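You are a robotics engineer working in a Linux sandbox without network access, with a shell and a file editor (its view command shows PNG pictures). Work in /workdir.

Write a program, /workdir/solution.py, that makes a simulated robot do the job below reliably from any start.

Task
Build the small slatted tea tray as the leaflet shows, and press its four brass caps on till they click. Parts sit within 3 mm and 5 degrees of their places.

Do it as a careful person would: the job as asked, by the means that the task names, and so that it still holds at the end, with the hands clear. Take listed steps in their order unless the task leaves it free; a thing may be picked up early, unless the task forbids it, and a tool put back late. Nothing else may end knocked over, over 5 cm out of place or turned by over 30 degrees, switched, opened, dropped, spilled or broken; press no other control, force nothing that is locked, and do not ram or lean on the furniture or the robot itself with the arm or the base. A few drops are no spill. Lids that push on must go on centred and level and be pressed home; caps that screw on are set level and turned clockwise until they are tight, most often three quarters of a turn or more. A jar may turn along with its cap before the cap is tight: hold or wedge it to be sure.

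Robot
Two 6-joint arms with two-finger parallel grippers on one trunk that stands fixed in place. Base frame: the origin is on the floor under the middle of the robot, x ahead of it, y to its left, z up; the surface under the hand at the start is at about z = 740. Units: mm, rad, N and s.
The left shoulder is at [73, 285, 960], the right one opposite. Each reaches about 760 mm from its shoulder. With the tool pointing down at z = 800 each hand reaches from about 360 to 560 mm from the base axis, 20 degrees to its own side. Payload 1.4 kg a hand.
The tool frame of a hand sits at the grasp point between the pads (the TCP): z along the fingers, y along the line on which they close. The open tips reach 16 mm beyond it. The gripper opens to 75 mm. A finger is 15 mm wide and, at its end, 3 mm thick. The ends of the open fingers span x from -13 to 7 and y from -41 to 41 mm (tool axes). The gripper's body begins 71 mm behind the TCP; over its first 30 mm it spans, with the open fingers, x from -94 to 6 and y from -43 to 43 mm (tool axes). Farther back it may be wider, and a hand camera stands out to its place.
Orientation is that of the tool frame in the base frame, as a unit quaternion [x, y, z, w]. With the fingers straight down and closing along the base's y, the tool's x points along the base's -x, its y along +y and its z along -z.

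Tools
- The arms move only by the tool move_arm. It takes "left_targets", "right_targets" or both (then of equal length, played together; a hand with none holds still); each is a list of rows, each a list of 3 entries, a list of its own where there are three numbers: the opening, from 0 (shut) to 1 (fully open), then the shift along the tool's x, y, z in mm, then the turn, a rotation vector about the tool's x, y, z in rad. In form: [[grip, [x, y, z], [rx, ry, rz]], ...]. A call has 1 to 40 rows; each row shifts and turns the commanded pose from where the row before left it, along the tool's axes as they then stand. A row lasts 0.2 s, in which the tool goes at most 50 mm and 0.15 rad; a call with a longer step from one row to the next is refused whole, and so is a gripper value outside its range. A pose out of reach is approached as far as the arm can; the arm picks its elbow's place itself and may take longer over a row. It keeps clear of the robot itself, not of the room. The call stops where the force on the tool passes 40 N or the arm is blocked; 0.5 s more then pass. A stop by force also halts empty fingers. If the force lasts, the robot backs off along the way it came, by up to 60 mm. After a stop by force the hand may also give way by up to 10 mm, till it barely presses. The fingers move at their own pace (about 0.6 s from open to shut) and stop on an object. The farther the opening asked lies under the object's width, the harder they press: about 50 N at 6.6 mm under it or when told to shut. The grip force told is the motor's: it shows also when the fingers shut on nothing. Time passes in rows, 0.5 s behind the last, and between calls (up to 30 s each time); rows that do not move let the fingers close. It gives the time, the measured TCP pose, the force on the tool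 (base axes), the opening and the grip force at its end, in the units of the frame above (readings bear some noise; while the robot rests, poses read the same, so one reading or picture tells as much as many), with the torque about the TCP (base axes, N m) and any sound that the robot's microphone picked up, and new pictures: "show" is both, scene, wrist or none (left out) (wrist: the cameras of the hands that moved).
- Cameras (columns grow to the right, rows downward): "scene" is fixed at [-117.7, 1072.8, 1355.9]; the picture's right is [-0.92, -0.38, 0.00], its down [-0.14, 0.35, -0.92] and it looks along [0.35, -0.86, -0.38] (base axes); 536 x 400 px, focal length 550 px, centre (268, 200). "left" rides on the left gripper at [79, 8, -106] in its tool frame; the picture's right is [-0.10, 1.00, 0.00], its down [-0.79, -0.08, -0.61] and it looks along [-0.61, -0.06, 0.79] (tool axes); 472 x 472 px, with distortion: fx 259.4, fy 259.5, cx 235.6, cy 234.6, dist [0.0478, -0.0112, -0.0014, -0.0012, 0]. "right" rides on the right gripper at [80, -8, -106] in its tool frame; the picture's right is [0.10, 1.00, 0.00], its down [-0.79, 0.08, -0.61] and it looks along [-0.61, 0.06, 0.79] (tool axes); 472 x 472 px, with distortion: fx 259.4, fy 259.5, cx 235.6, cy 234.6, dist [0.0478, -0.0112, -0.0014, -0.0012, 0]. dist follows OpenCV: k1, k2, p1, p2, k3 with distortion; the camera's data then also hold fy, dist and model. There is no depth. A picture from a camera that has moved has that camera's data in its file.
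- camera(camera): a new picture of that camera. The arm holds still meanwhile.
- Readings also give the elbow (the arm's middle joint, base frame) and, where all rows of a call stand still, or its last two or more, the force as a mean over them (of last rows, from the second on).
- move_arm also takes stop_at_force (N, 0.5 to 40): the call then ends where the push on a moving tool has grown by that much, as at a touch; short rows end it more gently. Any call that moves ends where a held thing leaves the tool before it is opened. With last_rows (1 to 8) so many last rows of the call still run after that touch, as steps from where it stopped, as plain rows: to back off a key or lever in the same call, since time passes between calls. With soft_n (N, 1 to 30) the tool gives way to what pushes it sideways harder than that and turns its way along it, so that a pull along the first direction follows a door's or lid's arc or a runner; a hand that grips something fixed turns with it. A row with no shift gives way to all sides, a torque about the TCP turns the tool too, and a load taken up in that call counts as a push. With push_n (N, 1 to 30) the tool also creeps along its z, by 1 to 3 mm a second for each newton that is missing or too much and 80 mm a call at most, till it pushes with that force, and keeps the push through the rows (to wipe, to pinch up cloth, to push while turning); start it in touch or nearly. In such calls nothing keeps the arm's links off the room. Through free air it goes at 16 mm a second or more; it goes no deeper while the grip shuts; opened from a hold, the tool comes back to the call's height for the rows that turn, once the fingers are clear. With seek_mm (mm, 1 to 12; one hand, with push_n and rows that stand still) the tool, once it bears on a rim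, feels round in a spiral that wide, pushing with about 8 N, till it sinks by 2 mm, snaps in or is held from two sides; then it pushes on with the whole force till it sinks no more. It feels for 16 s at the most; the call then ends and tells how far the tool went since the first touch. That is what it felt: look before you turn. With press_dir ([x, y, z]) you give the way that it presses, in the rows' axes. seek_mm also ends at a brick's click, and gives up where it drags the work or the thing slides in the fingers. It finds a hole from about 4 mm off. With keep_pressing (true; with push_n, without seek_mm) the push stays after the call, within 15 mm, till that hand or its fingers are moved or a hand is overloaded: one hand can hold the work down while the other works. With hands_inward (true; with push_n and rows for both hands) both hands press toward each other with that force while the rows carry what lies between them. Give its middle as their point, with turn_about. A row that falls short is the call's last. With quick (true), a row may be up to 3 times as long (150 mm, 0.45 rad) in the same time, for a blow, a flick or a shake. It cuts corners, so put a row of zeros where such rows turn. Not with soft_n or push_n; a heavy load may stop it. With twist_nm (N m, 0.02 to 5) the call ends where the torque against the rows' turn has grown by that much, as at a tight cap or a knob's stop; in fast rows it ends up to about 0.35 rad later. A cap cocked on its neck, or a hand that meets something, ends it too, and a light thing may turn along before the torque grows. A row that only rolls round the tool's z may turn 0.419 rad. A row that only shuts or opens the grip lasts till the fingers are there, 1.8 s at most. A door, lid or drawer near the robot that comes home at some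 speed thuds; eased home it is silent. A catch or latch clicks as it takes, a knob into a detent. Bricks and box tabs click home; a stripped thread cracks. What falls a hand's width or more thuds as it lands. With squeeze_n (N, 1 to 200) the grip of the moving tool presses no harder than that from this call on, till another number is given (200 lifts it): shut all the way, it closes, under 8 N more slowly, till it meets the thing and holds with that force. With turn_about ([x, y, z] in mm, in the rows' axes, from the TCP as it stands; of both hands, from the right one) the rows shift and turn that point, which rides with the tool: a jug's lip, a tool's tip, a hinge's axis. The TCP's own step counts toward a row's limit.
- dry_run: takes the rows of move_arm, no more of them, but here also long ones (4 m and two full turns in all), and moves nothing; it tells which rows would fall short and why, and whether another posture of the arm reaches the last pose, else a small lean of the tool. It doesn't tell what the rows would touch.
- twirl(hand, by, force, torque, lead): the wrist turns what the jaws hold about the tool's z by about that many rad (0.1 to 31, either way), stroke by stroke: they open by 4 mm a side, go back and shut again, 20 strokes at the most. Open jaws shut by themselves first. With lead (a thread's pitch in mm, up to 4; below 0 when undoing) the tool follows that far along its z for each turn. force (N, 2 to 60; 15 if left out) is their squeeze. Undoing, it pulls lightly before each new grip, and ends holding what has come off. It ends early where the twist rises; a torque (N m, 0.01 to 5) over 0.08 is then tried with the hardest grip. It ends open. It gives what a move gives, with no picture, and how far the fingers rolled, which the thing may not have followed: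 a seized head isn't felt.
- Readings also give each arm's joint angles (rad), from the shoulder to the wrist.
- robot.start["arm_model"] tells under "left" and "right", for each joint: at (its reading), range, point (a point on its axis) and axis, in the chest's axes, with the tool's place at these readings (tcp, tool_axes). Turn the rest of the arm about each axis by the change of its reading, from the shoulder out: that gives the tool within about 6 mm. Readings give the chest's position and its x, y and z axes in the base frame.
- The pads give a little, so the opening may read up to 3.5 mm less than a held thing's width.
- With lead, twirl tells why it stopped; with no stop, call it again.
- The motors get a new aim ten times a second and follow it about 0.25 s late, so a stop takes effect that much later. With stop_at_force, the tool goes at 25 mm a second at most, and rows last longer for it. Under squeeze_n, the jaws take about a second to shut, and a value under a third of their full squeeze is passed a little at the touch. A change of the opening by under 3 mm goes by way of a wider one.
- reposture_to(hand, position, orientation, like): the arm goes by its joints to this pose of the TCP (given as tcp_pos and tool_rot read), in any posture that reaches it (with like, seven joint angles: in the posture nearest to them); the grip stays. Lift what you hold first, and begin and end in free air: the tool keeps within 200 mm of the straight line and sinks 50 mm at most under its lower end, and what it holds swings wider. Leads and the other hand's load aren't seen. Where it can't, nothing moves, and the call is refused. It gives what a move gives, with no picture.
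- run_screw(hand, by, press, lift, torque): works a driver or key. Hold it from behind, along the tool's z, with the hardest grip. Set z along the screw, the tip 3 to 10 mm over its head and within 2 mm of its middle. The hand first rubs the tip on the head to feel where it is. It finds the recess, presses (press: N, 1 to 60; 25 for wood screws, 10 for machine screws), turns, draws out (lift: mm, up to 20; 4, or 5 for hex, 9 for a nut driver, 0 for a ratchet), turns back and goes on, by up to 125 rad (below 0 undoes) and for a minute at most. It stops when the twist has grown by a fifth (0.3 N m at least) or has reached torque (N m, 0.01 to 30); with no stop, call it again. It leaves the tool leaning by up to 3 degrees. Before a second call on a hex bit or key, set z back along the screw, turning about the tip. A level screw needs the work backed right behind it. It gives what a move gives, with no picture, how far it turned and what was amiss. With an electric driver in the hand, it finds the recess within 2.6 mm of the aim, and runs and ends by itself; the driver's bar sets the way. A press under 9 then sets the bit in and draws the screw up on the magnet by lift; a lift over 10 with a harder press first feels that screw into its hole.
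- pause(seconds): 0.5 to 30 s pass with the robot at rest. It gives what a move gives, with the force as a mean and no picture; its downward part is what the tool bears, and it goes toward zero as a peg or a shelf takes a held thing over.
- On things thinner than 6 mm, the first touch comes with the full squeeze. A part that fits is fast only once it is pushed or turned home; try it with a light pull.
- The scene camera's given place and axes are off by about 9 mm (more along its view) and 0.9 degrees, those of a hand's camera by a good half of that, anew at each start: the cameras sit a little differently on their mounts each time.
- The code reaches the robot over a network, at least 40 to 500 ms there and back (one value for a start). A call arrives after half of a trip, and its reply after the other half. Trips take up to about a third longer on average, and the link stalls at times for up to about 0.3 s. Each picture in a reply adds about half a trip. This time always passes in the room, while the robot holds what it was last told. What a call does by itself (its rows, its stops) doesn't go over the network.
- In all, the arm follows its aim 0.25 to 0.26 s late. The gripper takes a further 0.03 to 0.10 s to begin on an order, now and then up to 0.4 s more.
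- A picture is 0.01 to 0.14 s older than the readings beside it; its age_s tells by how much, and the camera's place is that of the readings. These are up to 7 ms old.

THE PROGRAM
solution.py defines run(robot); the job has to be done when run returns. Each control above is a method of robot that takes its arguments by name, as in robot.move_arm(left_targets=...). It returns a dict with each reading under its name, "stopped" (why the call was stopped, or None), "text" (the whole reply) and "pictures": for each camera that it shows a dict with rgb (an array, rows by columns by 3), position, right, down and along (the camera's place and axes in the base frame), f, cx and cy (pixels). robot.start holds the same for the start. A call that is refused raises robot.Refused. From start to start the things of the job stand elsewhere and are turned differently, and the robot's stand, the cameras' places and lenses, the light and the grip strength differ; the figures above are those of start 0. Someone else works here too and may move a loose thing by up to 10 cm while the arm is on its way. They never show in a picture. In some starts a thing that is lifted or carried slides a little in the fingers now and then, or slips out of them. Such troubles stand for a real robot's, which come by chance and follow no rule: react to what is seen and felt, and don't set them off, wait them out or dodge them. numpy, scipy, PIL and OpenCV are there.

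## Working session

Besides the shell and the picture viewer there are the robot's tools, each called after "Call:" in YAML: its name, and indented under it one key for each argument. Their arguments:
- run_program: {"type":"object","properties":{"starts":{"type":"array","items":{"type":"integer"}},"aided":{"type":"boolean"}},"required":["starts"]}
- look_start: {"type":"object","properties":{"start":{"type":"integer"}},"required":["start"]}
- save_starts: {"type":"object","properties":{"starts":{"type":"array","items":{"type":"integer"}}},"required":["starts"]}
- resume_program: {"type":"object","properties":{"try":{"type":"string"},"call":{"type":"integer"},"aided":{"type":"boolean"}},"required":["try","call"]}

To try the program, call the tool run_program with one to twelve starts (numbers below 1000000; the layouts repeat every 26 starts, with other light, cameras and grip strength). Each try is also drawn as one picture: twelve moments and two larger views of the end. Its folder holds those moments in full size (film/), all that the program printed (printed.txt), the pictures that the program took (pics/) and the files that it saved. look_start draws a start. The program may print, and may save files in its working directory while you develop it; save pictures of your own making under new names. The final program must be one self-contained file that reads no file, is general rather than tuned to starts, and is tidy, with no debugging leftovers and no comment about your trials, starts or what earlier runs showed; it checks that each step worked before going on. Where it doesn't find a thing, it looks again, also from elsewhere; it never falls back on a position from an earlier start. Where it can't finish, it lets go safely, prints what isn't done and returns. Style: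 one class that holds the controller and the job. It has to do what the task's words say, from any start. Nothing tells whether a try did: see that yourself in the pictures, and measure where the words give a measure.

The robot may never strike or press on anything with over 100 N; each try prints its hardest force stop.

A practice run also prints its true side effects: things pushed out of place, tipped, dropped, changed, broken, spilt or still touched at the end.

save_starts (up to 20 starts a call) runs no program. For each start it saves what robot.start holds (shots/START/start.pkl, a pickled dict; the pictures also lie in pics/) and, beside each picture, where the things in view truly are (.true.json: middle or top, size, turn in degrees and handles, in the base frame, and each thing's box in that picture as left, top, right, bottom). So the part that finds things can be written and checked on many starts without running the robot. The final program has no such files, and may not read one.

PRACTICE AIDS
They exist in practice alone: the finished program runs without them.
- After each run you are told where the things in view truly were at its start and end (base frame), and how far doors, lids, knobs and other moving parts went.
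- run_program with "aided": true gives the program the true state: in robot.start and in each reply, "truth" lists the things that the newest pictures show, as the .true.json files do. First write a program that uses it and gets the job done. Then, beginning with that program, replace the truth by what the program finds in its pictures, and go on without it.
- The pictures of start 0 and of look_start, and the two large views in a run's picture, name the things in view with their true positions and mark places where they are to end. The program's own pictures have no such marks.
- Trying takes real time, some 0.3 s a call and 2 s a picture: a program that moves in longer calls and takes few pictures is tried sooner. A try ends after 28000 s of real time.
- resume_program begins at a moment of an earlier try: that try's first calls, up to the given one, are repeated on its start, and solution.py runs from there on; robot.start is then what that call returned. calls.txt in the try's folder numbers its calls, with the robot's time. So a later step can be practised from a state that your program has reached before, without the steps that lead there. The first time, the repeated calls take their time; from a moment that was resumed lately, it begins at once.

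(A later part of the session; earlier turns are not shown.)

```bash
cd /workdir; sed -n 420,840p src/e_job.py
```

```text
            gap = stand_gap(hand, joints[chosen], rest)
            costs[chosen] += np.where(gap > 9, (2 + 4 * self.troubles) * ramp(gap, 35, 9) ** 2, np.inf)
        return costs

    def seat_pose_costs(self, hand, frame, tools, openings, heights):
        """At a seat the camera should also be over the frame, so as to see much of it."""
        aside = np.linalg.norm((tools[..., :3, 3] + 50 * tools[..., :3, 0] - frame[:3, 3])[..., :2], axis=-1)
        return self.pose_costs(hand, tools, openings, heights, True) + 3 * ramp(aside, 115, 170)

    def take_costs(self, hand, thing, heights):
        """For each grip on a thing: its least cost, and the tool's pose in the thing's axes then."""
        grips = GRIPS[thing.kind]
        costs = self.pose_costs(hand, levelled(thing.place) @ grips.tools, grips.widths + 14, heights)
        costs += (grips.sides[:, None] / 0.2) ** 2 + self.random.uniform(0, min(self.troubles, 3), costs.shape)
        costs, tools = costs.reshape(len(costs), -1), grips.tools.reshape(len(costs), -1, 4, 4)
        return costs.min(1), tools[np.arange(len(tools)), costs.argmin(1)]

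    def spot_costs(self, hand, kind, spots):
        """For each grip and spot, what it costs to put a part down there, or to take it up."""
        grips = GRIPS[kind]
        tools = spots[None, :, None] @ grips.tools[:, None, 0, ::len(grips.turns) // 8 or 1]
        return self.pose_costs(hand, tools, grips.widths + 14, self.heights).min(2)

    def give_costs(self, hand, kind, seat, frame, heights):
        """For each grip, what it costs to set a part into its seat, or to turn one that lies the wrong way."""
        grips = GRIPS[kind]
        if kind in TURNED:
            return grips.turning
        tools = frame @ seat.place @ grips.tools[:, 0]
        return grips.prices + self.seat_pose_costs(hand, frame, tools, grips.widths + 4, heights).min(1)

    def spots(self, kind):
        """Free places to put a part down, and the cost of going on with it from each."""
        taken = self.ground.blocked | (self.lane.cells if self.lane else False)
        for thing in self.things():
            taken = taken | covered(self.ground, thing.place, *np.add(SIZES[thing.kind][:2], SIZES[thing.kind][2] - 10))
        spots = level_spots(self.ground, taken, kind, np.random.default_rng(self.troubles))
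        seat, frame = self.open_seats(kind)[0], self.lane.goal if self.lane else self.frame.place
        costs = [self.spot_costs(hand, kind, spots) + np.minimum(self.give_costs(hand, kind, seat, frame, self.heights), 40)[:, None]
                 for hand in self.hands]
        return spots, np.minimum(np.min(costs, (0, 1)), 60)

    def plan(self, parts, seat=None):
        """The best way to take one of some parts: for its seat if one is given, or else to put it in a better place."""
        direct, staged = [], []
        for part in parts:
            heights = relief(self.ground, self.things(part))
            for hand in self.hands:
                take, tools = self.take_costs(hand, part, heights)
                staged.append(Record(part=part, hand=hand, tools=tools, costs=take + 2 * part.moves, direct=False))
                if seat:
                    give = self.give_costs(hand, part.kind, seat, self.frame.place, heights)
                    direct.append(Record(part=part, hand=hand, tools=tools, costs=take + give, direct=True))
        if all(plan.costs.min() > REGRIP for plan in direct):
            for kind in {part.kind for part in parts}:
                spots, onward = self.spots(kind)
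                for hand in self.hands:
                    put = (self.spot_costs(hand, kind, spots) + onward).min(1, initial=np.inf)
                    direct += [Record(**{**vars(plan), 'costs': plan.costs + put + GRIPS[kind].prices / 2 + REGRIP})
                               for plan in staged if plan.hand is hand and plan.part.kind == kind]
        plan = min(direct, key=lambda plan: plan.costs.min())
        if plan.costs.min() == np.inf:
            raise RuntimeError(f'no hand can take a {parts[0].kind} to its seat')
        plan.tool, plan.width = plan.tools[plan.costs.argmin()], GRIPS[plan.part.kind].widths[plan.costs.argmin()]
        return plan

    def site_cost(self, frame, in_way=()):
        """How awkward the open seats, and the parts that are not in its way, would be with the frame at some place."""
        heights = relief(self.ground, [Record(shape=self.frame.shape, place=frame)])
        total = 0.0
        for part in self.parts:
            if not any(part is other for other in in_way):
                total += min(self.take_costs(self.hands[int(part.place[1, 3] < 0)], part, heights)[0].min(), 40)
        for seat in self.seats:
            if not seat.filled:
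                lying = [part.place[1, 3] for part in self.parts if plain_kind(part.kind) == seat.kind]
                costs = [self.give_costs(hand, seat.kind, seat, frame, heights).min() * (2 if seat.kind == 'bearer' else 1)
                         + REGRIP * (hand.side * np.mean(lying or 0) < 0) for hand in self.hands]
                total += min(*costs, 40)
        return total

    def plan_drag(self):
        """The best way to drag the frame to a better place, with the parts that are in its way; None if it may stay."""
        here, grips, ground = levelled(self.frame.place), GRIPS['frame'], self.ground
        heights, (length, width, _) = relief(ground, []), SIZES['frame']
        best, least = None, self.site_cost(here) - 8 - 8 * self.frame.moves
        for way, gap in sliding_ways(ground, here, np.random.default_rng(self.troubles)):
            goal = way[-1]
            cost = np.hypot(*(goal - here)[:2, 3]) / 60 + 3 * abs(heading(inverse(here) @ goal)) + 4 * ramp(gap, 10, 0)
            lane = np.any([covered(ground, place, length + 30, width + 30) for place in way[1:]], 0)
            in_way = [part for part in self.parts if (lane & covered(ground, part.place, *SIZES[part.kind][:2])).any()]
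            cost += REGRIP * len(in_way)
            cost += self.site_cost(goal, in_way) if cost < least else 0
            for hand in self.hands if cost < least else ():
                tools = grips.tools[:, 0, 0]
                costs = (self.pose_costs(hand, way[::3] @ tools[:, None], grips.widths + 14, heights).max(1) + grips.prices
                         + self.pose_costs(hand, here @ tools, grips.widths + 14, self.heights)) / 2
                if cost + costs.min() < least:
                    least, index = cost + costs.min(), costs.argmin()
                    best = Record(part=self.frame, hand=hand, tool=tools[index], width=grips.widths[index], goal=goal,
                                  cells=lane, in_way=in_way)
        return best

    # ------------------------------------------------------------ taking and putting down

    def grasp(self, plan):
        """Looks at a thing twice on the way down to it, and closes the fingers on it."""
        hand, part = plan.hand, plan.part
        hand.grip = opening_for(plan.width) / FULL_OPENING
        view = self.travel(hand, reachable(joints_for(hand, raised(levelled(part.place) @ plan.tool, 65))), look=True)
        before = part.place
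        self.observe_loose(view, part, loose_doubt(part.kind))
        if part.sure and np.linalg.norm((part.place - before)[:3, 3]) > 8:
            raise RuntimeError(f'the {part.kind} has been moved')
        view = self.land(hand, raised(grasping_pose(part.place, plan.tool), 22), 2.0, look=True)
        self.observe_loose(view, part, part.doubt + doubt_of(1.0, 0.4))
        tool = grasping_pose(part.place, plan.tool)
        self.land(hand, raised(tool, 20), 1.2, rise=12)
        self.play(hand, self.column(hand, tool, 20, 0))
        self.set_opening(hand, 0)
        hold = inverse(hand.tool) @ part.place
        slack = abs(plan.tool[2, 1]) * SIZES[part.kind][2]
        if not -4.5 < hand.width - plan.width < 2.5 + slack:
            width = hand.width
            self.set_opening(hand, max(width + 6, opening_for(plan.width)))
            raise RuntimeError(f'the fingers closed to {width} mm on the {part.kind}')
        hand.held, hand.held_width, hand.origin = part, hand.width, part.place
        hand.hold = hold if part is self.frame or hand.width > plan.width + 1.5 else squared(hold, part.kind)
        self.update_heights()

    def pick(self, plan):
        """Takes a part up; tells whether it sits in the fingers as it should."""
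        hand = plan.hand
        self.grasp(plan)
        view = self.rise(hand, 50, look=True)
        return self.observe_held(view, doubt_of((2, 0.4, 0.9 + 3 * abs(plan.tool[2, 1])), (0.6 + 10 * abs(plan.tool[2, 1]), 3, 0.5)))

    def let_go(self, hand, room=12):
        self.set_opening(hand, hand.width + room)
        hand.held = None
        self.update_heights()

    def put_down(self, hand):
        """Lays the held part on the best free spot. A narrow one may be let go a little aslant; it rights itself."""
        part = hand.held
        spots, onward = self.spots(part.kind)
        spots, onward = np.r_[spots, [hand.origin]], np.r_[onward, 70]
        narrow = np.ptp(apply(hand.hold, corners_of(part.kind))[:, 0]) < 32
        slants = np.array([0, 0.2, -0.2, 0.35, -0.35] if narrow else [0])
        middle = apply(hand.hold, Z * SIZES[part.kind][2] / 2)
        turns = GRIPS[part.kind].turns
        tools = spots[:, None, None] @ turns[:, None] @ [inverse(turned_about(middle, Y * slant) @ hand.hold) for slant in slants]
        costs = self.pose_costs(hand, tools[None], np.array([hand.width + 12]), self.heights)[0] + (slants / 0.15) ** 2
        costs += (onward + np.linalg.norm(spots[:, :3, 3] - hand.tool[:3, 3], axis=1) / 300)[:, None, None]
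        if not np.isfinite(costs).any():
            raise RuntimeError(f'there is no spot for the {part.kind}')
        spot, turn, slant = np.unravel_index(costs.argmin(), costs.shape)
        place, tool = spots[spot] @ turns[turn], tools[spot, turn, slant]
        view = self.travel(hand, reachable(joints_for(hand, raised(tool, 40))), look=True)
        self.observe_held(view)
        tool = place @ inverse(turned_about(middle, Y * slants[slant]) @ hand.hold)
        self.land(hand, raised(tool, 12), 2.5, tries=2)
        self.play(hand, self.column(hand, tool, 12, -1.5, 4.0))
        part.place, part.moves = place, part.moves + 1
        self.let_go(hand)
        self.observe_loose(self.rise(hand, 50, look=True), part, loose_doubt(part.kind))

    def drag(self, plan):
        hand = plan.hand
        self.frame.moves += 1
        self.grasp(plan)
        way = between(levelled(self.frame.place), plan.goal, 30)
        grip = inverse(way[0]) @ raised(tool_pose(hand, hand.goal), -1)
        self.play(hand, [reachable(joints_for(hand, place @ grip)) for place in way])
        hand.drift[:] = 0
        self.play(hand, [hand.joints])
        self.frame.place = levelled(hand.tool @ hand.hold)
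        self.frame.place[2, 3] = way[0][2, 3]
        self.let_go(hand)
        self.observe_frame(self.rise(hand, 70, look=True), doubt_of((5, 5, 2), (0.4, 0.4, 2.5)))
        self.update_heights()

    def empty_hands(self):
        """After a setback: lays down what is still held, where it is if nothing better can be done, and draws clear."""
        for hand in self.hands:
            if hand.held and hand.width < hand.held_width / 2:
                hand.held = None
            if hand.held and hand.held is not self.frame:
                try:
                    self.rise(hand, 40)
                    self.put_down(hand)
                except RuntimeError as trouble:
                    print('While putting down:', trouble)
            if hand.held:
                gap = clearance(self.heights, self.heights.fine, hand.tool @ hand.hold, outline_of(hand.held.kind))
                self.play(hand, self.column(hand, hand.tool, 0, -max(gap, 0), 5.0))
                self.let_go(hand)
            if not hand.parked:
                self.rise(hand, 60)

    # ------------------------------------------------------------ building

    @staticmethod
    def loaded(hand, tool, loads):
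        """The joint angles to ask for so that the soft arm, held at a pose, exerts forces at points of the tool."""
        joints = joints_for(hand, tool)
        torques = sum(slopes(lambda angles: apply(tool_pose(hand, angles), point), joints)[1].T @ force
                      for point, force in loads)
        return joints + torques / STIFFNESS

    def mouth_for(self, hand, seat):
        """Where in the frame the held part goes into its seat, turned the way that suits the arm; None if none does."""
        places = seat.place @ GRIPS[seat.kind].turns
        costs = self.seat_pose_costs(hand, self.frame.place, (self.frame.place @ places @ inverse(hand.hold))[None],
                                     np.array([hand.width + 4]), self.heights)[0]
        return raised(places[costs.argmin()], seat.entry) if costs.min() < np.inf else None

    def insert(self, hand, seat, mouth):
        """Sets the held part into its seat; tells whether that was done, or whether it has slid and must be taken anew."""
        part = hand.held
        self.frame.place = levelled(self.frame.place)

        def over(height):
            return raised(self.frame.place @ mouth @ inverse(hand.hold), height)

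        aside = over(0)[:3, 1] * 65 * (part.kind == 'pan')  # the pan would hide the frame from the camera
        for offset in sorted((aside, -aside), key=lambda offset: offset @ (over(0)[:3, 3] - hand.root)):
            view = self.travel(hand, reachable(joints_for(hand, pose(offset) @ over(45))), look=True)
            if not self.observe_held(view):
                return False
            if self.observe_frame(view, doubt_of((3, 3, 2), (0.4, 0.4, 1.0)), part) > 20:
                break
        self.play(hand, paced([hand.goal, reachable(joints_for(hand, over(35)))]))
        for attempt, aim in enumerate(AIMS):
            view = self.land(hand, over(16 if part.kind == 'cap' else 8), 1.5, look=True, tries=1)
            if not self.observe_held(view):
                return False
            self.observe_frame(view, self.frame.doubt + (doubt_of((2, 2, 0.5), (0.1, 0.1, 1)) if attempt
                                                         else doubt_of(1.0, 0.3)), part)
            self.clicked = False
            shift, depth = self.enter(hand, self.frame.place @ mouth, aim, attempt)
            tool = self.frame.place @ mouth @ pose((*shift, -seat.entry)) @ inverse(hand.hold)
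            if part.kind == 'cap':
                home = self.press(hand, tool, attempt)
            elif depth > ENTERED[part.kind]:
                self.play(hand, self.column(hand, tool, seat.entry - depth, -1, 3.0))
                depth = self.sunk(hand, self.frame.place @ mouth)[1]
                home = depth > seat.entry - 5
            else:
                home = False
            if home:
                self.release(hand, seat)
                return True
            self.play(hand, self.column(hand, tool, seat.entry - depth, seat.entry + 12, 12.0))
        raise RuntimeError(f'the {part.kind} does not go in')

    def enter(self, hand, mouth, aim, attempt):
        """One try at feeling the held part into the mouth of its seat."""
        kind = hand.held.kind
        stages = np.array(ENTRIES[kind], float)
        if not stages[:, 3:5].any():
            stages[:, :2] += aim
        half = np.array(SIZES[kind]) * (0.5, 0.5, 0)

        def row(stage, a, b):
            toe, heel = half * (a, b, 1), half * (-a, b, 1)
            tilt = rotation(Y * np.radians(stage[4]) * a) @ rotation(-X * np.radians(stage[3]) * b)
            place = mouth @ pose(toe + stage[:3] * (a, b, 1) - tilt @ toe, tilt)
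            return self.loaded(hand, place @ inverse(hand.hold),
                               [(apply(hand.hold, toe), mouth[:3, :3] @ (stage[5:8] * (a, b, 1))),
                                (apply(hand.hold, heel), mouth[:3, :3] @ (0, stage[8] * b, stage[9]))])

        rooms = [min(joint_room(np.array([row(stage, *signs) for stage in stages])).min(), 0.1) for signs in SIGNS]
        choice = [signs for signs, room in zip(SIGNS, rooms) if room > max(rooms) - 0.03]
        signs = choice[attempt % len(choice)] if stages[:, 3:5].any() else SIGNS[0]
        start = tool_pose(hand, row(stages[0] * (np.arange(10) < 5), *signs))
        drop = 3 - stages[0, 2]
        self.land(hand, raised(start, drop), 1.0, tries=3)
        self.play(hand, self.column(hand, start, drop, 0, 4.0)
                  + [row(stage, *signs) for pair in zip(stages, stages[1:]) for stage in np.linspace(*pair, 4)[1:]])
        return self.sunk(hand, mouth)

    @staticmethod
    def sunk(hand, mouth):
        """How far the held part is off the middle of a seat's mouth, and how deep its highest bottom corner is in it."""
        reached = inverse(mouth) @ hand.tool @ hand.hold
        return reached[:2, 3], -apply(reached, corners_of(hand.held.kind)[:4])[:, 2].max()

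    def press(self, hand, tool, attempt):
        """Presses a cap harder and harder, but only till it clicks; much more would pop it off."""
        def rows(start, end):
            return [self.loaded(hand, raised(tool, 2), [(apply(hand.hold, Z * 4), -Z * force)])
                    for force in np.linspace(start, end, 6)[1:]]

        last = 2
        for force in (9, 14, 19)[:2 + (attempt > 1)]:
            self.play(hand, rows(last, force))
            last = force
            if self.clicked:
                break
        self.play(hand, rows(last, 1.5))
        return self.clicked

    def release(self, hand, seat):
        """Lets go of a part in its seat, and sees that it has stayed there."""
        part = hand.held
        part.place = self.frame.place @ seat.place
        self.let_go(hand, SIZES['slat'][1] + 4 - hand.width if part.kind == 'slat' else 10)
        view = self.rise(hand, 50, look=True)
        self.observe_frame(view, self.frame.doubt + doubt_of((2, 2, 1.5), (0.4, 0.4, 1)), part)
        if not self.shows(view, seat) and self.unconfirmed([seat]):
            raise RuntimeError(f'the {part.kind} is not seen in its seat')
        self.parts = [other for other in self.parts if other is not part]
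        self.mark(seat, True)

    def mark(self, seat, filled):
        seat.filled, self.troubles = filled, 0
        self.frame.shape = tray_shape(self.seats)
        self.update_heights()

    def shows(self, view, seat):
        """Whether a view, in which the frame has been found, shows a part lying in this seat."""
        part = make_thing(seat.kind, self.frame.place @ seat.place)
        if seat.kind == 'cap':
            return dome_shown(view, part.place) > 0.45
        rest = Record(place=self.frame.place, shape=tray_shape([other for other in self.seats if other is not seat]))
        found = self.observe(view, part, [doubt_of((0.6, 0.6, 0.8), (0.7, 0.4, 0.4))], [rest], 0.75)
        strayed = apply(inverse(self.frame.place @ seat.place) @ part.place, corners_of(seat.kind)) - corners_of(seat.kind)
        return found.good and np.linalg.norm(strayed, axis=1).max() < 3.5

    def unconfirmed(self, seats):
        """Looks at some seats from several sides; gives those in which no part is seen."""
        left = list(seats)
        for seat in seats:
            middle = apply(self.frame.place, seat.place[:3, 3] * (0.6, 0.6, 1))
            for view in self.close_views(middle, 150, 4) if any(seat is other for other in left) else ():
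                self.frame.place = levelled(self.frame.place)
                if self.observe(view, self.frame, [doubt_of((4, 4, 2), (0.4, 0.4, 1.5))] * 2, [], 0.7).good:
                    left = [other for other in left if not self.shows(view, other)]
                if not any(seat is other for other in left):
                    break
        return left

    def fetch(self, parts, seat=None):
        """Brings one of some parts a step on: into the seat, the right way up, or to a better place."""
        plan = self.plan(parts, seat)
        hand, part = plan.hand, plan.part
        if plain_kind(part.kind) in LIES and not part.sure:
            return self.identify(part)
        if self.pick(plan) and plan.direct:
            if part.kind in TURNED:
                part.kind, quarter_turn = TURNED[part.kind]
                part.shape, part.sure, hand.hold = SHAPES[part.kind], False, hand.hold @ quarter_turn
            elif (mouth := self.mouth_for(hand, seat)) is not None and self.insert(hand, seat, mouth):
                return
        self.put_down(hand)
        if part.moves > 4:
            raise RuntimeError(f'the {part.kind} has been put down too often')

    def bring_frame_near(self):
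        while len(self.open_seats('slat')) == 6 and (lane := self.plan_drag()):
            self.lane = lane
            if lane.in_way:
                self.fetch(lane.in_way)
            else:
                self.drag(lane)
        self.lane = None

    def fill_seats(self):
        for seat in self.seats:
            while not seat.filled:
                parts = [part for part in self.parts if plain_kind(part.kind) == seat.kind]
                if not parts:
                    raise RuntimeError(f'no {seat.kind} is in sight')
                self.fetch(parts, seat)

    def inspect(self):
        for seat in self.unconfirmed([seat for seat in self.seats if seat.kind == 'cap']):
            self.mark(seat, False)
        if self.open_seats('cap'):
            raise RuntimeError('a cap has come off')

    def build(self):
        for _ in range(SETBACKS):
            try:
                self.empty_hands()
                self.take_stock(self.look_round() if self.frame else self.calibrate())
                self.bring_frame_near()
                self.fill_seats()
                self.inspect()
                break
            except (RuntimeError, self.robot.Refused) as trouble:
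                print('Setback:', trouble)
                if self.lane:
                    self.frame.moves += 1
                self.lane, self.troubles = None, self.troubles + 1
                if self.troubles > 7:
                    break
        self.finish()

    def finish(self):
        try:
            self.empty_hands()
            for hand in self.hands:
                if not hand.parked:
                    self.park(hand)
        except (RuntimeError, self.robot.Refused) as trouble:
            print('While drawing back:', trouble)
        missing = [seat.kind for seat in self.seats if not seat.filled]
        print('Not done. Still to be set in: ' + ', '.join(missing) if missing else 'The tray is built.')


def run(robot):
    TrayBuilder(robot).build()
```

```bash
cd /workdir; cat t41.py; cat dev.py; cat off.py; cat ed.py; cat lg.sh
```

```text
# dataset of picks of run 028: views, tool at closing, truth
exec(open('off.py').read())
OLD={};exec(open('runs/028_start3/solution.py').read().split('# ================================================================ DEV')[0] if glob.glob('runs/028_start3/solution.py') else open('solution.py').read().split('# ================================================================ DEV')[0],OLD)
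def tru(v,kind,place):
    mid=apply(place,Z*(33 if kind=='frame' else SIZES[kind][2]/2))
    c=[t for t in v.truth if kind in t['name'] and 'board' not in t['name'] and 'centre' in t]
    if not c: return None,None
    t=min(c,key=lambda t:np.linalg.norm(mid-t['centre']));return mid-t['centre'],t
def lite(v,f):
    v.hand.errors=f.errors;j.orient(v)
    return Record(lens=v.lens,png=cv2.imencode('.png',v.rgb)[1],free=np.packbits(v.free),camera=v.camera,tool=tool_pose(v.hand,v.joints),n=v.n,width=v.width)
DATA=[]
for run in sys.argv[1:]:
    j,V=reload(run);F=[f for f in j.fits if f.who in('observe_loose','observe_held','observe_frame')]
    for i in range(len(F)-7):
        a,b,c,d,e,d2,e2=F[i:i+7]
        if [x.who[8:] for x in(a,b,c,d,e)]!=['loose','loose','held','held','frame'] or a.kind not in('slat','bearer','rail','cap') or e.merit<.8: continue
        ea,ta=tru(V[a.n],a.kind,a.place)
        if ta is None or ta['tilt']: continue
        A,B,C,D_=[lite(V[x.n],x) for x in(a,b,c,d)]
        v=V[b.n];g=inverse(v.camera)@b.before
        r=OLD['refine'](v,OLD['SHAPES'][a.kind],inverse(v.camera)@b.place,g,b.doubt[0],[]);v.layers={}
        level=round((ta['foot_top_z'][0]-740)/8)*8+740
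        H=Record(low=np.zeros(2),fine=np.full((2,2),float(level)))
        p=Record(kind=a.kind,place=b.place,doubt=r.doubt);OLD['settle'](H,p,v.camera[:3,3])
        close=p.place@inverse(inverse(C.tool)@c.before)
        eh,th=tru(V[d.n],a.kind,d.place);ef,_=tru(V[e.n],'frame',e.place)
        if th is None or ef is None: continue
        DATA.append(Record(run=run,kind=a.kind,start=a.before,level=level,views=(A,B,C,D_),close=close,others=a.others,true_mid=np.array(th['centre'])+ef,true_range=np.diff(th['foot_top_z'])[0],old=d.place,loose_true=np.array(ta['centre'])))
pickle.dump(DATA,open('picks.pkl','wb'));print(len(DATA),[sum(d.kind==k for d in DATA) for k in('slat','bearer','rail','cap')])


# ================================================================ DEV ONLY
import pickle, time as _t, traceback, builtins
np.set_printoptions(precision=1, suppress=True, linewidth=200)
LOG = open('log.txt', 'w')
D = Record(job=None, n=0, calls=0, views=[], opts={}, fits=[], odd=set(), setbacks=0, truth=None, tries={})
def log(*a):
    t = D.job.reply['time_s'] if D.job and D.job.reply else 0
    builtins.print(f'[{D.calls} {t:.0f}s]', *a, file=LOG, flush=True)
def print(*a, **k):
    log('PRINT', *a)
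    if a and a[0] == 'Setback:':
        D.setbacks += 1
        import sys
        log('   at', ' < '.join(f'{f.name}:{f.lineno}' for f in traceback.extract_tb(sys.exc_info()[2])[::-1] if f.name not in ('g', 'f')))
    builtins.print(*a, **k)
def fmt(step): return f'{step[:3]} {np.degrees(step[3:])}'
def overlay(v, items):
    S = 2
    im = cv2.resize(np.clip(balanced(v.rgb)[..., ::-1], 0, 255).astype(np.uint8), None, fx=S, fy=S, interpolation=cv2.INTER_CUBIC)
    for it in items:
        e = visible_edges(v, *it)
        for u, o in zip(e.pixels, e.outline):
            cv2.circle(im, tuple(((u + .5) * S * 16 - 8).astype(int)), 12, (0, 255, 0) if o else (255, 255, 0), -1, cv2.LINE_AA, 4)
    return im[:700]
def truth_near(kind, place):
    best = None
    mid = apply(place, Z * (33 if kind == 'frame' else SIZES[kind][2] / 2))
    for t in (D.truth or []):
        if plain_kind(kind) in t['name'] and 'board' not in t['name'] and 'centre' in t:
            d = mid - t['centre']
            if best is None or np.linalg.norm(d) < np.linalg.norm(best[0]): best = d, t
    return best
def vs_truth(kind, place):
    b = truth_near(kind, place)
    return '' if b is None else f'| err {b[0]}'
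_observe = TrayBuilder.observe
def observe(view, thing, doubt, others, needed, margin=0.0):
    before = thing.place
    f = _observe(view, thing, doubt, others, needed, margin)
    import sys
    who = sys._getframe(1).f_code.co_name
    if hasattr(view, 'n') and who != 'examine':
        bl = [(inverse(view.camera @ f.place) @ o.place, o.shape.boxes + [[-margin], [margin]]) for o in others]
        if who != 'identify':
            view.items.append((thing.shape, f.place, bl))
            if not D.opts.get('quiet'): cv2.imwrite(f'v{view.n:03d}.jpg', overlay(view, view.items), [1, 85])
            log(f'  v{view.n} {who[8:] or who} {thing.kind} mer {f.merit:.2f} sup {f.support:.2f} col {f.colour:.2f} n {f.seen:.0f} moved', fmt(to_step(inverse(before) @ view.camera @ f.place)), 'sd', np.sqrt(np.diag(f.doubt))[:3], vs_truth(thing.kind, view.camera @ f.place), '' if f.good else 'BAD')
        D.fits.append(Record(n=view.n, who=who, kind=thing.kind, before=before, place=view.camera @ f.place, doubt=doubt, others=[(o.kind if hasattr(o, 'kind') else 'frame', o.place) for o in others], merit=f.merit, filled=[s.filled for s in D.job.seats], errors=view.hand.errors))
    return f
TrayBuilder.observe = staticmethod(observe)
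_view = TrayBuilder.view
def view(self, hand):
    v = _view(self, hand); D.n += 1; v.n = D.n; v.items = []
    D.truth = self.reply.get('truth')
    D.views.append(Record(n=v.n, png=cv2.imencode('.png', self.reply['pictures'][hand.name]['rgb'])[1], lens=v.lens, joints=v.joints, width=v.width, hand=hand.number, truth=D.truth, call=D.calls))
    return v
TrayBuilder.view = view
def wrap(name, before=None, after=None):
    f = getattr(TrayBuilder, name)
    def g(self, *a, **k):
        if before: before(self, *a, **k)
        r = f(self, *a, **k)
        if after: after(self, r, *a, **k)
        return r
    setattr(TrayBuilder, name, g)
def a_play(s, r, hand, path, look=False, **k):
    if D.opts.get('moves') and s.heights is not None:
        g = tool_pose(hand, hand.goal)
        log(f'    play {len(path)} z {g[2,3]-TABLE:.1f} off', hand.tool[:3, 3] - g[:3, 3], 'q', (hand.joints - hand.goal) * 1e3, 'F', np.round(s.reply[hand.name + '_contact_force']), 'w', hand.width)
wrap('play', after=a_play)
def a_stock(s, r, *a):
    log('STOCK', ' '.join(f'{p.kind}{np.round(p.place[:3,3]).astype(int).tolist()}:{p.score:.2f}' for p in s.parts))
    log('frame', s.frame.place[:3, 3], np.degrees(heading(s.frame.place)).round(1))
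    dump()
wrap('take_stock', after=a_stock)
def b_grasp(s, plan):
    A = plan.tool[:3, :3]
    log(f'GRASP {plan.part.kind} {plan.hand.name} cost {plan.costs.min() if hasattr(plan, "costs") else 0:.1f} direct {getattr(plan, "direct", None)} at', plan.part.place[:3, 3], 'tool', plan.tool[:3, 3], 'lean', np.degrees(np.arcsin(A[2, 0])).round(), 'side', np.degrees(np.arcsin(A[2, 1])).round())
wrap('grasp', before=b_grasp, after=lambda s, r, plan: log('  closed', plan.hand.width, 'hold', fmt(to_step(inverse(plan.tool @ np.eye(4)) @ inverse(plan.hand.hold)))))
wrap('pick', after=lambda s, r, plan: log('  picked', r, 'tips', apply(inverse(plan.hand.hold), hand_points(plan.hand.width)[0])[:, 2].min().round(1)))
wrap('insert', before=lambda s, hand, seat, mouth: log('INSERT', seat.kind, seat.place[:3, 3], 'q', np.round(joints_for(hand, s.frame.place @ mouth @ inverse(hand.hold)), 2).tolist()), after=lambda s, r, *a: log('  inserted', r))
def a_enter(s, r, hand, mouth, aim, attempt):
    D.tries[hand.held.kind] = D.tries.get(hand.held.kind, 0) + 1
    log(f'  enter {hand.held.kind} #{attempt} shift', r[0], f'depth {r[1]:.1f}', 'F', np.round(s.reply[hand.name + '_contact_force']))
wrap('enter', after=a_enter)
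wrap('press', after=lambda s, r, hand, *a: log('  press', r))
wrap('release', before=lambda s, hand, seat: log('  release at', fmt(to_step(inverse(s.frame.place @ seat.place) @ hand.tool @ hand.hold))))
wrap('identify', after=lambda s, r, part: log('IDENTIFY', part.kind, part.place[:3, 3], np.degrees(heading(part.place)).round(), vs_truth(part.kind, part.place)))
wrap('put_down', before=lambda s, hand: log('PUT DOWN', hand.held.kind))
wrap('drag', before=lambda s, plan: log('DRAG to', plan.goal[:3, 3], np.degrees(heading(plan.goal)).round()))
wrap('shows', after=lambda s, r, view, seat: log('  shows', seat.kind, seat.place[:3, 3], r))
wrap('mark', after=lambda s, r, seat, filled: log('MARK', seat.kind, seat.place[:3, 3], filled))
wrap('regain', before=lambda s, hand: log('REGAIN'))
wrap('look_round', before=lambda s: log('LOOK ROUND'))
class Spy:
    def __init__(s, r): s.r = r; s.start = r.start; s.Refused = r.Refused
    def __getattr__(s, n):
        def f(**k):
            D.calls += 1
            r = getattr(s.r, n)(**k)
            odd = [l for l in r['text'].splitlines() if not l.startswith(('left_', 'right_', 'time_s', 'chest', 'stopped')) and 'picture' not in l and 'joints allow' not in l]
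            odd = [l for l in odd if l not in D.odd or 'heard' in l]; D.odd.update(odd)
            if odd and n == 'move_arm': log('TEXT', ' | '.join(odd)[:200])
            if r.get('stopped'): log('STOP', n, r['stopped'])
            if n != 'move_arm': log('call', n, r['text'][:100].replace('\n', ' | '))
            return r
        return f
def dump():
    j = D.job
    hands = [Record(**{k: v for k, v in vars(h).items() if k != 'held'}) for h in j.hands]
    pickle.dump(dict(views=D.views, fits=D.fits, hands=hands), open('views.pkl', 'wb'))
def run(robot):
    global SETBACKS
    D.opts = OPTS
    SETBACKS = OPTS.get('setbacks', SETBACKS)
    D.job = job = TrayBuilder(Spy(robot))
    try:
        OPTS.get('main', TrayBuilder.build)(job)
    except Exception:
        log(traceback.format_exc()); builtins.print(traceback.format_exc()[-200:])
    dump()
    import resource; log('MEM', resource.getrusage(0).ru_maxrss // 1024, 'cpu', round(_t.process_time()))
    print('filled', ''.join(s.kind[0] if s.filled else '-' for s in job.seats), job.reply['time_s'], D.calls, D.tries)
# offline helpers: exec this, then job,V=reload('011_start2')
import glob,pickle,time,sys
for f in sorted(glob.glob('src/[a-e]_*.py')): exec(open(f).read())
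from mont import mont
from lay import layout
np.set_printoptions(precision=2,suppress=True,linewidth=190)
def blank(hands):
    j=TrayBuilder.__new__(TrayBuilder);j.random=np.random.default_rng(0);j.hands=hands;j.seats=make_seats();j.parts=[];j.misses=[];j.troubles=0;j.lane=None;j.heights=None
    for h in hands: h.held=None
    return j
def reload(run,last=9999):
    d=pickle.load(open(f'runs/{run}/views.pkl','rb'));j=blank(d['hands']);V={}
    for r in d["views"][:last]:
        v=Record(hand=j.hands[r.hand],lens=r.lens,rgb=cv2.imdecode(r.png,1),layers={},joints=r.joints,width=r.width,n=r.n,truth=r.truth,call=r.call);j.orient(v);V[r.n]=v
    j.fits=d['fits'];j.d=d
    return j,V
def truepose(t): return flat_pose(*t['centre'],np.radians(t['yaw']))@pose((0,0,-t['size'][2]/2))
def trueframe(s): return make_thing("frame",truepose([t for t in layout(s%26) if 'frame' in t['name']][0]))
def landpic(g):
    im=np.stack([g.boards*120+g.table*60,g.layers['green']*120+g.layers['tan']*255,np.minimum(g.rise,200)+g.layers['red']*200+g.other*50],-1)
    return np.ascontiguousarray(np.clip(im,0,255).astype(np.uint8).transpose(1,0,2)[::-1,::-1])
def overlay(v,items,S=2,gain=1):
    im=cv2.resize((255*np.clip(balanced(v.rgb)[...,::-1]/255,0,1)**(1/gain)).astype(np.uint8),None,fx=S,fy=S,interpolation=cv2.INTER_CUBIC)
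    for it in items:
        e=visible_edges(v,*it)
        for u,o in zip(e.pixels,e.outline): cv2.circle(im,tuple(((u+.5)*S*16-8).astype(int)),12,(0,255,0) if o else (255,255,0),-1,cv2.LINE_AA,4)
    return im
def rectify(v,T,o,ex,ey,w,h,s=6,grid=5,gain=1):
    gx,gy=np.meshgrid((np.arange(int(w*s))+.5)/s,(np.arange(int(h*s))+.5)/s)
    P=np.array(o,float)+gx[...,None]*np.array(ex)+gy[...,None]*np.array(ey)
    u=project(v.lens,apply(T,P)).astype(np.float32)
    im=cv2.remap(balanced(v.rgb)[...,::-1].copy(),u[...,0],u[...,1],cv2.INTER_CUBIC)
    im=(255*np.clip(im/255.,0,1)**(1/gain)).astype(np.uint8)
    if grid:
        for x in np.arange(0,w,grid):
            for y in np.arange(0,h,grid): cv2.circle(im,(int(x*s),int(y*s)),1,(0,255,0),-1)
    return im
def sub(f,a,b,n=1):
    s=open(f).read();assert s.count(a)>=1,(f,a);assert n==0 or s.count(a)==n,(f,a,s.count(a));open(f,'w').write(s.replace(a,b))
A='src/a_geom.py';C='src/c_vision.py';E='src/e_job.py';B='src/b_shapes.py';G='src/d_grips.py'
def between(f,a,b,new):
    s=open(f).read();i=s.index(a);k=s.index(b,i);open(f,'w').write(s[:i]+new+s[k:])
#!/bin/bash
# lg.sh run_start [from to] : compact log
f=runs/$1/log.txt
grep -v " loose \| held \| frame frame\| shows [a-z]* mer\|closed\|picked True\|inserted True\|MARK\|shows .* True" $f | cut -c1-${W:-150} | sed -n "${2:-1},${3:-400}p"
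```

```bash
cd /workdir; grep -H "STOP\|has left\|heard: thud" runs/02[0-9]_start*/log.txt | grep -v "robot's body" | cut -c1-220 | head -40; ls runs | tail -50 | tr '\n' ' '
```

```text
runs/023_start5/log.txt:[121 284s] STOP move_arm stopped in row 2 (right hand): the held thing left the tool; the commanded pose is now the measured one
runs/024_start6/log.txt:[111 282s] STOP move_arm stopped in row 4 (left hand): the arm was blocked (hand on something outside); the commanded pose is now the measured one
runs/024_start8/log.txt:[107 309s] TEXT heard: thud
runs/024_start8/log.txt:[184 481s] STOP move_arm stopped in row 4 (right hand): the arm was blocked; the commanded pose is now the measured one
runs/026_start12/log.txt:[119 374s] STOP move_arm stopped in row 9 (left hand): the held thing left the tool; the commanded pose is now the measured one
runs/026_start4/log.txt:[121 411s] STOP move_arm stopped in row 8 (left hand): the force on the tool passed its limit at 40 N (the readings are from after the stop); the commanded pose is now the measured one
runs/026_start4/log.txt:[123 415s] STOP reposture_to stopped (left hand): the force on the tool passed its limit at 40 N (the readings are from after the stop); the commanded pose is now the measured one
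013_start5 014_start5 015_start5 016_start12 016_start5 016_start6 016_start8 017_start19 017_start24 018_start12 018_start5 018_start8 019_start12 019_start5 019_start8 020_start12 020_start5 020_start8 021_start12 021_start2 021_start22 021_start6 021_start8 022_start5 022_start6 022_start8 023_start5 023_start8 024_start6 024_start8 025_start2 025_start22 025_start8 026_start11 026_start12 026_start17 026_start2 026_start24 026_start4 026_start5 026_start7 027_start7 028_start1 028_start12 028_start17 028_start18 028_start24 028_start3 028_start5 028_start7 
```

```bash
cd /workdir; W=170 ./lg.sh 028_start5 | grep -v "shows\|release at" | head -120
```

```text
[50 154s] STOCK pan[491, -390, 740]:0.87 slat[332, 253, 747]:1.07 slat[256, 221, 746]:1.07 rail[240, -515, 739]:1.05 rail[230, -375, 740]:1.02 slat[170, 246, 738]:1.00 sl
[50 154s] frame [391.8   2.4 740.2] 176.6
[50 154s] GRASP pan right cost 0.0 direct True at [ 491.1 -389.9  740.1] tool [ 0.   0.  22.3] lean 0.0 side 0.0
[60 195s] INSERT pan [0.  0.  7.5] q [0.66, 0.97, 1.08, 1.12, 0.02, -0.75]
[66 211s]   enter pan #0 shift [-1.3 -1.6] depth 13.9 F [-1. -2.  2.]
[74 241s] IDENTIFY bearer [524.5 295.7 748.9] 107.0 | err [-0.5  3.6  0.9]
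[74 241s] GRASP bearer left cost 0.0 direct True at [524.5 295.7 748.9] tool [ 0.   0.  19.3] lean 0.0 side 0.0
[82 262s] INSERT bearer [60.  0. 23.] q [-0.91, 0.74, 1.51, 0.85, -0.02, -0.71]
[89 282s]   enter bearer #0 shift [ 1.4 -1.2] depth 13.9 F [-3.  3.  1.]
[96 304s] IDENTIFY bearer [478.6 230.1 749.6] 92.0 | err [-0.5  2.   1.6]
[96 304s] GRASP bearer left cost 0.1 direct True at [478.6 230.1 749.6] tool [-0.9  0.  19.7] lean -6.0 side 0.0
[105 321s] INSERT bearer [-60.   0.  23.] q [-0.71, 1.04, 0.94, 1.05, -0.08, -0.9]
[113 347s]   enter bearer #0 shift [-0.5  1.1] depth 10.1 F [-1.  1. -1.]
[116 352s] GRASP slat left cost 0.0 direct True at [385.6 222.3 747.3] tool [25.  -0.  21.3] lean 0.0 side 0.0
[124 367s] INSERT slat [  0.  -52.5  32. ] q [-0.61, 0.76, 1.47, 0.91, -0.03, 0.55]
[130 382s]   enter slat #0 shift [0.8 2.3] depth 14.5 F [-0.  0.  1.]
[133 386s] GRASP slat left cost 0.0 direct True at [439.3 295.1 748.2] tool [-25.    0.   21.3] lean 0.0 side 0.0
[140 399s] INSERT slat [ 0.  52.5 32. ] q [-0.8, 1.01, 0.99, 1.11, -0.03, 0.74]
[148 420s]   enter slat #0 shift [0.2 1.4] depth 15.3 F [-6.  5.  2.]
[151 424s] GRASP slat right cost 0.5 direct True at [256.5 221.2 746.3] tool [-27.8   0.   22.1] lean -18.0 side 0.0
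[164 454s] INSERT slat [  0.  -31.5  32. ] q [0.82, 0.8, 1.37, 0.83, -0.2, -0.89]
[171 472s]   enter slat #0 shift [-0.9  0.2] depth 15.5 F [-1. -2.  1.]
[174 476s] GRASP slat left cost 0.5 direct True at [331.5 253.3 746.7] tool [25.  -1.4 21.1] lean 0.0 side -8.0
[183 499s] INSERT slat [ 0.  31.5 32. ] q [-0.77, 0.93, 1.15, 1.02, 0.0, 0.72]
[191 519s]   enter slat #0 shift [ 0.5 -0.2] depth 16.7 F [ 1. -1.  0.]
[194 522s] GRASP slat right cost 2.6 direct True at [214.9 223.  745.8] tool [-27.8  -1.5  21.9] lean -18.0 side 8.0
[204 547s] INSERT slat [  0.  -10.5  32. ] q [0.8, 0.73, 1.5, 0.76, -0.24, -0.87]
[212 567s]   enter slat #0 shift [-0.4  2.3] depth 3.0 F [-2. -3.  8.]
[219 583s]   enter slat #1 shift [-1.6  3.8] depth 2.7 F [-1. -2.  8.]
[224 594s]   enter slat #2 shift [0.9 4.1] depth 3.1 F [-0.  2. 11.]
[229 606s]   enter slat #3 shift [4.4 1.5] depth 4.7 F [-1. -2.  9.]
[234 617s]   enter slat #4 shift [4.2 0.6] depth 7.4 F [-2. -5.  6.]
[239 628s]   enter slat #5 shift [-1.3  4.3] depth 3.8 F [-4. -4.  8.]
[245 642s]   enter slat #6 shift [1.3 4.1] depth 4.0 F [-1.  0.  9.]
[252 657s]   enter slat #7 shift [ 2.8 -1.3] depth 14.9 F [ 0. -2.  2.]
[255 661s] GRASP slat right cost 11.8 direct True at [169.6 245.9 738.2] tool [-44.5  -6.9  22.1] lean -25.0 side 32.0
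[258 669s] TEXT right hand out of reach, approached as far as the arm can: row 1 (row 1: the arm would meet the robot's body; short by 17.0 mm and 0.017 rad)
[258 670s] REGAIN
[260 671s] call reposture_to time_s: 671.9 | left_tcp_pos: [231.8, 447.3, 945.7] | left_tool_rot: [-0.344, 0.939, 0.0, -0.005] | left_c
[260 671s] PRINT Setback: the right arm stopped: a pose was out of reach
[260 671s]    at play:1179 < land:1275 < grasp:1636 < pick:1655 < fetch:1871 < fill_seats:1896 < build:1910
[261 674s] LOOK ROUND
[280 742s] STOCK rail[241, -515, 740]:1.04 slat[169, 246, 739]:0.95 cap[451, -169, 739]:0.94 cap[359, -213, 744]:0.90 rail[230, -375, 741]:0.86 cap[439, -110, 743]:0.81 c
[280 742s] frame [391.8   1.7 740.1] 176.8
[280 742s] GRASP slat left cost 15.5 direct True at [169.2 245.8 739. ] tool [-26.9  -9.7  22.6] lean -9.0 side 40.0
[282 756s] TEXT left hand out of reach, approached as far as the arm can: row 2 (row 2: the arm would meet the robot's body; short by 8.0 mm and 0.017 rad)
[282 757s] REGAIN
[284 758s] call reposture_to time_s: 759.0 | left_tcp_pos: [188.1, 220.2, 843.8] | left_tool_rot: [0.669, -0.658, -0.295, 0.181] | left
[284 758s] PRINT Setback: the left arm stopped: a pose was out of reach
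[284 758s]    at play:1179 < land:1275 < grasp:1636 < pick:1655 < fetch:1871 < fill_seats:1896 < build:1910
[285 761s] LOOK ROUND
[304 827s] STOCK rail[240, -515, 739]:1.04 slat[169, 246, 739]:0.99 cap[451, -169, 739]:0.93 cap[360, -214, 744]:0.89 rail[230, -375, 741]:0.87 cap[440, -110, 743]:0.80 c
[304 827s] frame [391.7   1.4 740. ] 176.9
[304 827s] GRASP slat left cost 16.8 direct True at [169.5 245.5 739.2] tool [-27.8  -9.8  22.7] lean -14.0 side 40.0
[307 845s] TEXT left hand out of reach, approached as far as the arm can: row 2 (row 2: the arm would meet the robot's body; short by 7.0 mm and 0.017 rad)
[307 846s] REGAIN
[309 847s] call reposture_to time_s: 848.0 | left_tcp_pos: [190.3, 219.3, 841.1] | left_tool_rot: [-0.649, 0.67, 0.329, -0.147] | left_
[309 847s] PRINT Setback: the left arm stopped: a pose was out of reach
[309 847s]    at play:1179 < land:1275 < grasp:1636 < pick:1655 < fetch:1871 < fill_seats:1896 < build:1910
[310 850s] LOOK ROUND
[329 916s] STOCK rail[240, -515, 739]:1.04 slat[170, 246, 740]:0.96 cap[359, -213, 744]:0.92 cap[451, -169, 739]:0.91 rail[230, -375, 740]:0.86 cap[439, -110, 743]:0.78 c
[329 916s] frame [391.8   1.4 740.1] 176.9
[329 916s] GRASP slat left cost 17.7 direct True at [170.4 245.5 739.9] tool [-27.8  -9.8  22.7] lean -14.0 side 40.0
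[332 934s] TEXT left hand out of reach, approached as far as the arm can: row 2 (row 2: the arm would meet the robot's body; short by 6.0 mm and 0.017 rad)
[332 935s] REGAIN
[334 936s] call reposture_to time_s: 937.0 | left_tcp_pos: [189.7, 220.2, 840.1] | left_tool_rot: [-0.649, 0.672, 0.327, -0.143] | left
[334 936s] PRINT Setback: the left arm stopped: a pose was out of reach
[334 936s]    at play:1179 < land:1275 < grasp:1636 < pick:1655 < fetch:1871 < fill_seats:1896 < build:1910
[335 939s] LOOK ROUND
[354 1005s] STOCK rail[240, -515, 739]:1.05 slat[170, 246, 740]:0.95 cap[451, -169, 738]:0.91 cap[359, -213, 744]:0.89 rail[230, -375, 740]:0.87 cap[439, -110, 742]:0.82 
[354 1005s] frame [391.9   1.8 740. ] 176.8
[354 1005s] GRASP slat left cost 17.5 direct True at [170.3 245.6 739.7] tool [-26.9  -9.7  22.6] lean -9.0 side 40.0
[357 1025s] REGAIN
[359 1027s] call reposture_to time_s: 1027.4 | left_tcp_pos: [188.3, 221.2, 840.5] | left_tool_rot: [0.665, -0.661, -0.296, 0.18] | left
[359 1027s] PRINT Setback: the left arm stopped: a pose was out of reach
[359 1027s]    at play:1179 < land:1275 < grasp:1636 < pick:1655 < fetch:1871 < fill_seats:1896 < build:1910
[361 1033s] PRINT Not done. Still to be set in: slat, rail, rail, cap, cap, cap, cap
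[361 1033s] MEM 259 cpu 89
[361 1033s] PRINT filled pbbsssss------- 1033.3 361 {'pan': 1, 'bearer': 2, 'slat': 12}
```

```bash
cd /workdir; cat t33.py; echo ------; cat t36.py; echo -----; tail -40 runs/027_start7/solution.py | head -5; grep -n "body.pkl" *.py | head; cat o7.py
```

```text
exec(open('off.py').read());import re
o=pickle.load(open('runs/027_start7/body.pkl','rb'))
S=[];free=[]
for n,a,b,t,_ in o:
    m=re.search(r"fall short: row 8 \(row 8: the arm would meet the robot's body; short by ([\d.]+)",t)
    if m: S.append((n,pose(X*float(m[1]))@b))
    elif 'every' in t: free.append((n,b))
print(len(S),len(free))
print('free y',sorted(int(b[1,3]) for n,b in free))
P=np.vstack(hand_points(30))
def dist(T,front,low,top,half):
    p=apply(T,P);d=np.stack([p[:,0]-front,np.maximum(low-p[:,2],p[:,2]-top),abs(p[:,1])-half],1)
    return (np.linalg.norm(np.maximum(d,0),axis=1)+np.minimum(d.max(1),0))
rows=[]
for n,T in S:
    d=dist(T,165,835,860,450);i=d.argmin();rows.append((d.min(),*T[:3,3],*P[i],*apply(T,P[i])))
rows=np.array(rows);rows=rows[np.argsort(rows[:,0])]
np.set_printoptions(precision=0)
print(np.percentile(rows[:,0],[0,5,25,50,75,95,100]));print(rows[::7])
np.set_printoptions(precision=1)
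def pts(o,extra):
    P=np.vstack(hand_points(o));return np.vstack([P,np.reshape(extra,(-1,3))])
def shift(T,P,band=20,slope=2,mid=845):
    p=apply(T,P);s=165-slope*np.maximum(abs(p[:,2]-mid)-band,0)-p[:,0];return s.max(),P[s.argmax()]
ex1=[(x,y,z) for x in (6,-44,-94) for y in (-50,50) for z in (-100,-130)]
ex2=ex1+[(x,y,z) for x in (-10,-80) for y in (-35,35) for z in (-165,-200)]
for name,ex in (('none',[]),('ex1',ex1),('ex2',ex2)):
  for band,slope in ((15,2),(20,2),(25,2),(20,1.5),(25,3),(30,3)):
    r=np.array([shift(T,pts(30,ex),band,slope)[0] for n,T in S if abs(T[1,3])<400]);print(name,band,slope,np.percentile(r,[0,1,5,25,50,75,95,100]))
for n,T in S:
    s,p=shift(T,pts(30,ex1),25,2)
    if s<-10 and abs(T[1,3])<400: print(n,round(s),p,T[:3,3],T[:3,2],T[:3,0],solve(np.array([60,300-600*n,960]),T))
------
exec(open('off.py').read());import re
o=pickle.load(open('runs/027_start7/body.pkl','rb'))
S=[]
for n,a,b,t,_ in o:
    m=re.search(r"fall short: row 8 \(row 8: the arm would meet the robot's body; short by ([\d.]+)",t)
    if m: S.append((n,pose(X*float(m[1]))@b))
ex1=[(x,y,z) for x in (6,-94) for y in (-50,50) for z in (-100,-130)]
def gap(p): return (p[:,0]-165+2*np.maximum(abs(p[:,2]-845)-25,0))
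rows=[]
for n,T in S:
    root=np.array([60,300-600*n,960.]);q=solve(root,T);e,p,w,A=arm_points(root,q)
    P=apply(T,np.vstack([*hand_points(30),ex1]))
    dr=np.hypot(*(P[:,:2]-root[:2]).T)
    rows.append((gap(P).min(),q[2],q[0],q[3],*T[:3,3],*w,*p,dr[P[:,2]>850].min()))
rows=np.array(rows);rows=rows[abs(rows[:,5])<400];rows=rows[np.argsort(-rows[:,0])]
print(len(rows));print(rows[:45].round(2))
print(np.percentile(rows[:,0],[0,5,25,50,75,90]))
j=blank([]);
for st in SURVEY:
    h=Record(side=1,root=np.array([60,300,960.]));q=j.lookout(h,*st);T=forward(h.root,q);print(st,q,gap(apply(T,np.vstack([*hand_points(75),ex1]))).min())
-----
    try:
        OPTS.get('main', TrayBuilder.build)(job)
    except Exception:
        log(traceback.format_exc()); builtins.print(traceback.format_exc()[-200:])
    dump()
o7.py:21:    pickle.dump(out,open('body.pkl','wb'))
t33.py:2:o=pickle.load(open('runs/027_start7/body.pkl','rb'))
t36.py:2:o=pickle.load(open('runs/027_start7/body.pkl','rb'))
def main(job):
    R=job.robot.r; rng=np.random.default_rng(1); out=[]
    for hand in sorted(job.hands, key=lambda hand: abs(hand.tool[1, 3])): job.park(hand)
    for hand in job.hands:
        job.travel(hand, job.lookout(hand,0,300,0)); hand.grip=0.4; job.play(hand,[hand.goal])
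        n=0
        while n<170:
            y=rng.uniform(-520,520); z=rng.uniform(750,900)
            A=tool_attitude(rng.uniform(-np.pi,np.pi),np.radians(rng.uniform(-40,42)),np.radians(rng.uniform(-50,50)))
            way=[pose((x,y,z),A) for x in np.linspace(330,110,12)]
            if min(joint_room(solve(hand.root,T)) for T in way)<0.05: continue
            qs=np.linspace(hand.goal,solve(hand.root,raised(way[0],0)),8)[1:]
            P=[forward(hand.root,q) for q in qs]+[way[-1]]
            rows=[];cur=hand.aim
            for T in P:
                s=to_step(inverse(cur)@T);rows.append([0.4,s[:3].tolist(),s[3:].tolist()]);cur=T
            try: r=R.dry_run(**{hand.name+'_targets':rows})
            except R.Refused as e: log('refused',e); continue
            out.append((hand.number,way[0],way[-1],r['text'],{k:v for k,v in r.items() if k not in('text','pictures','truth')}));n+=1
        job.park(hand)
    pickle.dump(out,open('body.pkl','wb'))
    hand=job.hands[0]
    for el in (0.9,0.75,0.65,0.58,0.52,0.47,0.42):
        for lean in (0.45,):
            q=np.array([-0.5,1.3-el/2,el,0,0,0]); q[3]=np.pi-lean-q[1]-q[2]
            F=[]
            try:
                job.travel(hand,q)
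                for d in ([.2,0,0,0,0,0],[0,-.1,0,.1,0,0],[0,.1,0,-.1,0,0],[0,-.05,.1,-.05,0,0],[0,.05,-.1,.05,0,0],[-.2,0,0,0,0,0],[0,-.02,0,0,0,0],[0,.02,0,0,0,0]):
                    job.play(hand,paced([hand.goal,hand.goal+d]));F.append(round(float(np.linalg.norm(job.reply['left_contact_force']))))
            except RuntimeError as e: log('stop',e); job.play(hand,paced([hand.goal,hand.goal+[0,-.3,.6,-.3,0,0]]))
            log('elbow',el,hand.tool[:3,3],F)
OPTS=dict(main=main)
```

```bash
cd /workdir; grep -h "TEXT\|GRASP slat.*side -\?[234]" runs/028_start7/log.txt | cut -c1-230; grep -n "" runs/028_start5/calls.txt | sed -n '280,284p' | cut -c1-400; ls runs/028_start5 | grep -v "^v" 
```

```text
[249 686s] GRASP slat left cost 13.9 direct True at [167.  301.4 738.8] tool [25.9 -9.5 22.3] lean -5.0 side -40.0
[251 691s] TEXT left hand out of reach, approached as far as the arm can: row 3 (row 3: the arm would meet the robot's body; short by 6.0 mm and 0.017 rad)
[273 768s] GRASP slat left cost 16.3 direct True at [167.4 302.3 735.5] tool [25.9 -9.5 22.3] lean -5.0 side -40.0
[276 787s] TEXT left hand out of reach, approached as far as the arm can: row 4 (row 4: the arm would meet the robot's body; short by 7.0 mm and 0.105 rad)
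[298 864s] GRASP slat left cost 17.9 direct True at [166.9 302.5 740.7] tool [25.  -9.2 22. ] lean 0.0 side -40.0
[301 882s] TEXT left hand out of reach, approached as far as the arm can: row 2 (row 2: the arm would meet the robot's body; short by 3.0 mm and 0.0 rad)
[323 959s] GRASP slat left cost 18.2 direct True at [166.8 304.1 739.4] tool [-25.9 -12.6  22.3] lean -4.0 side 48.0
[326 976s] TEXT left hand out of reach, approached as far as the arm can: row 5 (row 5: the arm would meet the robot's body; short by 12.0 mm and 0.035 rad)
[348 1051s] GRASP slat left cost 18.0 direct True at [166.8 303.3 741.8] tool [ 25.  -12.3  22. ] lean 0.0 side -48.0
[351 1070s] TEXT left hand out of reach, approached as far as the arm can: row 2 (row 2: the arm would meet the robot's body; short by 4.0 mm and 0.017 rad)
280:280 741.5 s move_arm
281:281 755.7 s move_arm
282:282 756.9 s move_arm
283:283 758.1 s move_arm
284:284 759.0 s reposture_to
calls.txt
film
film.png
log.txt
pics
printed.txt
solution.py
```

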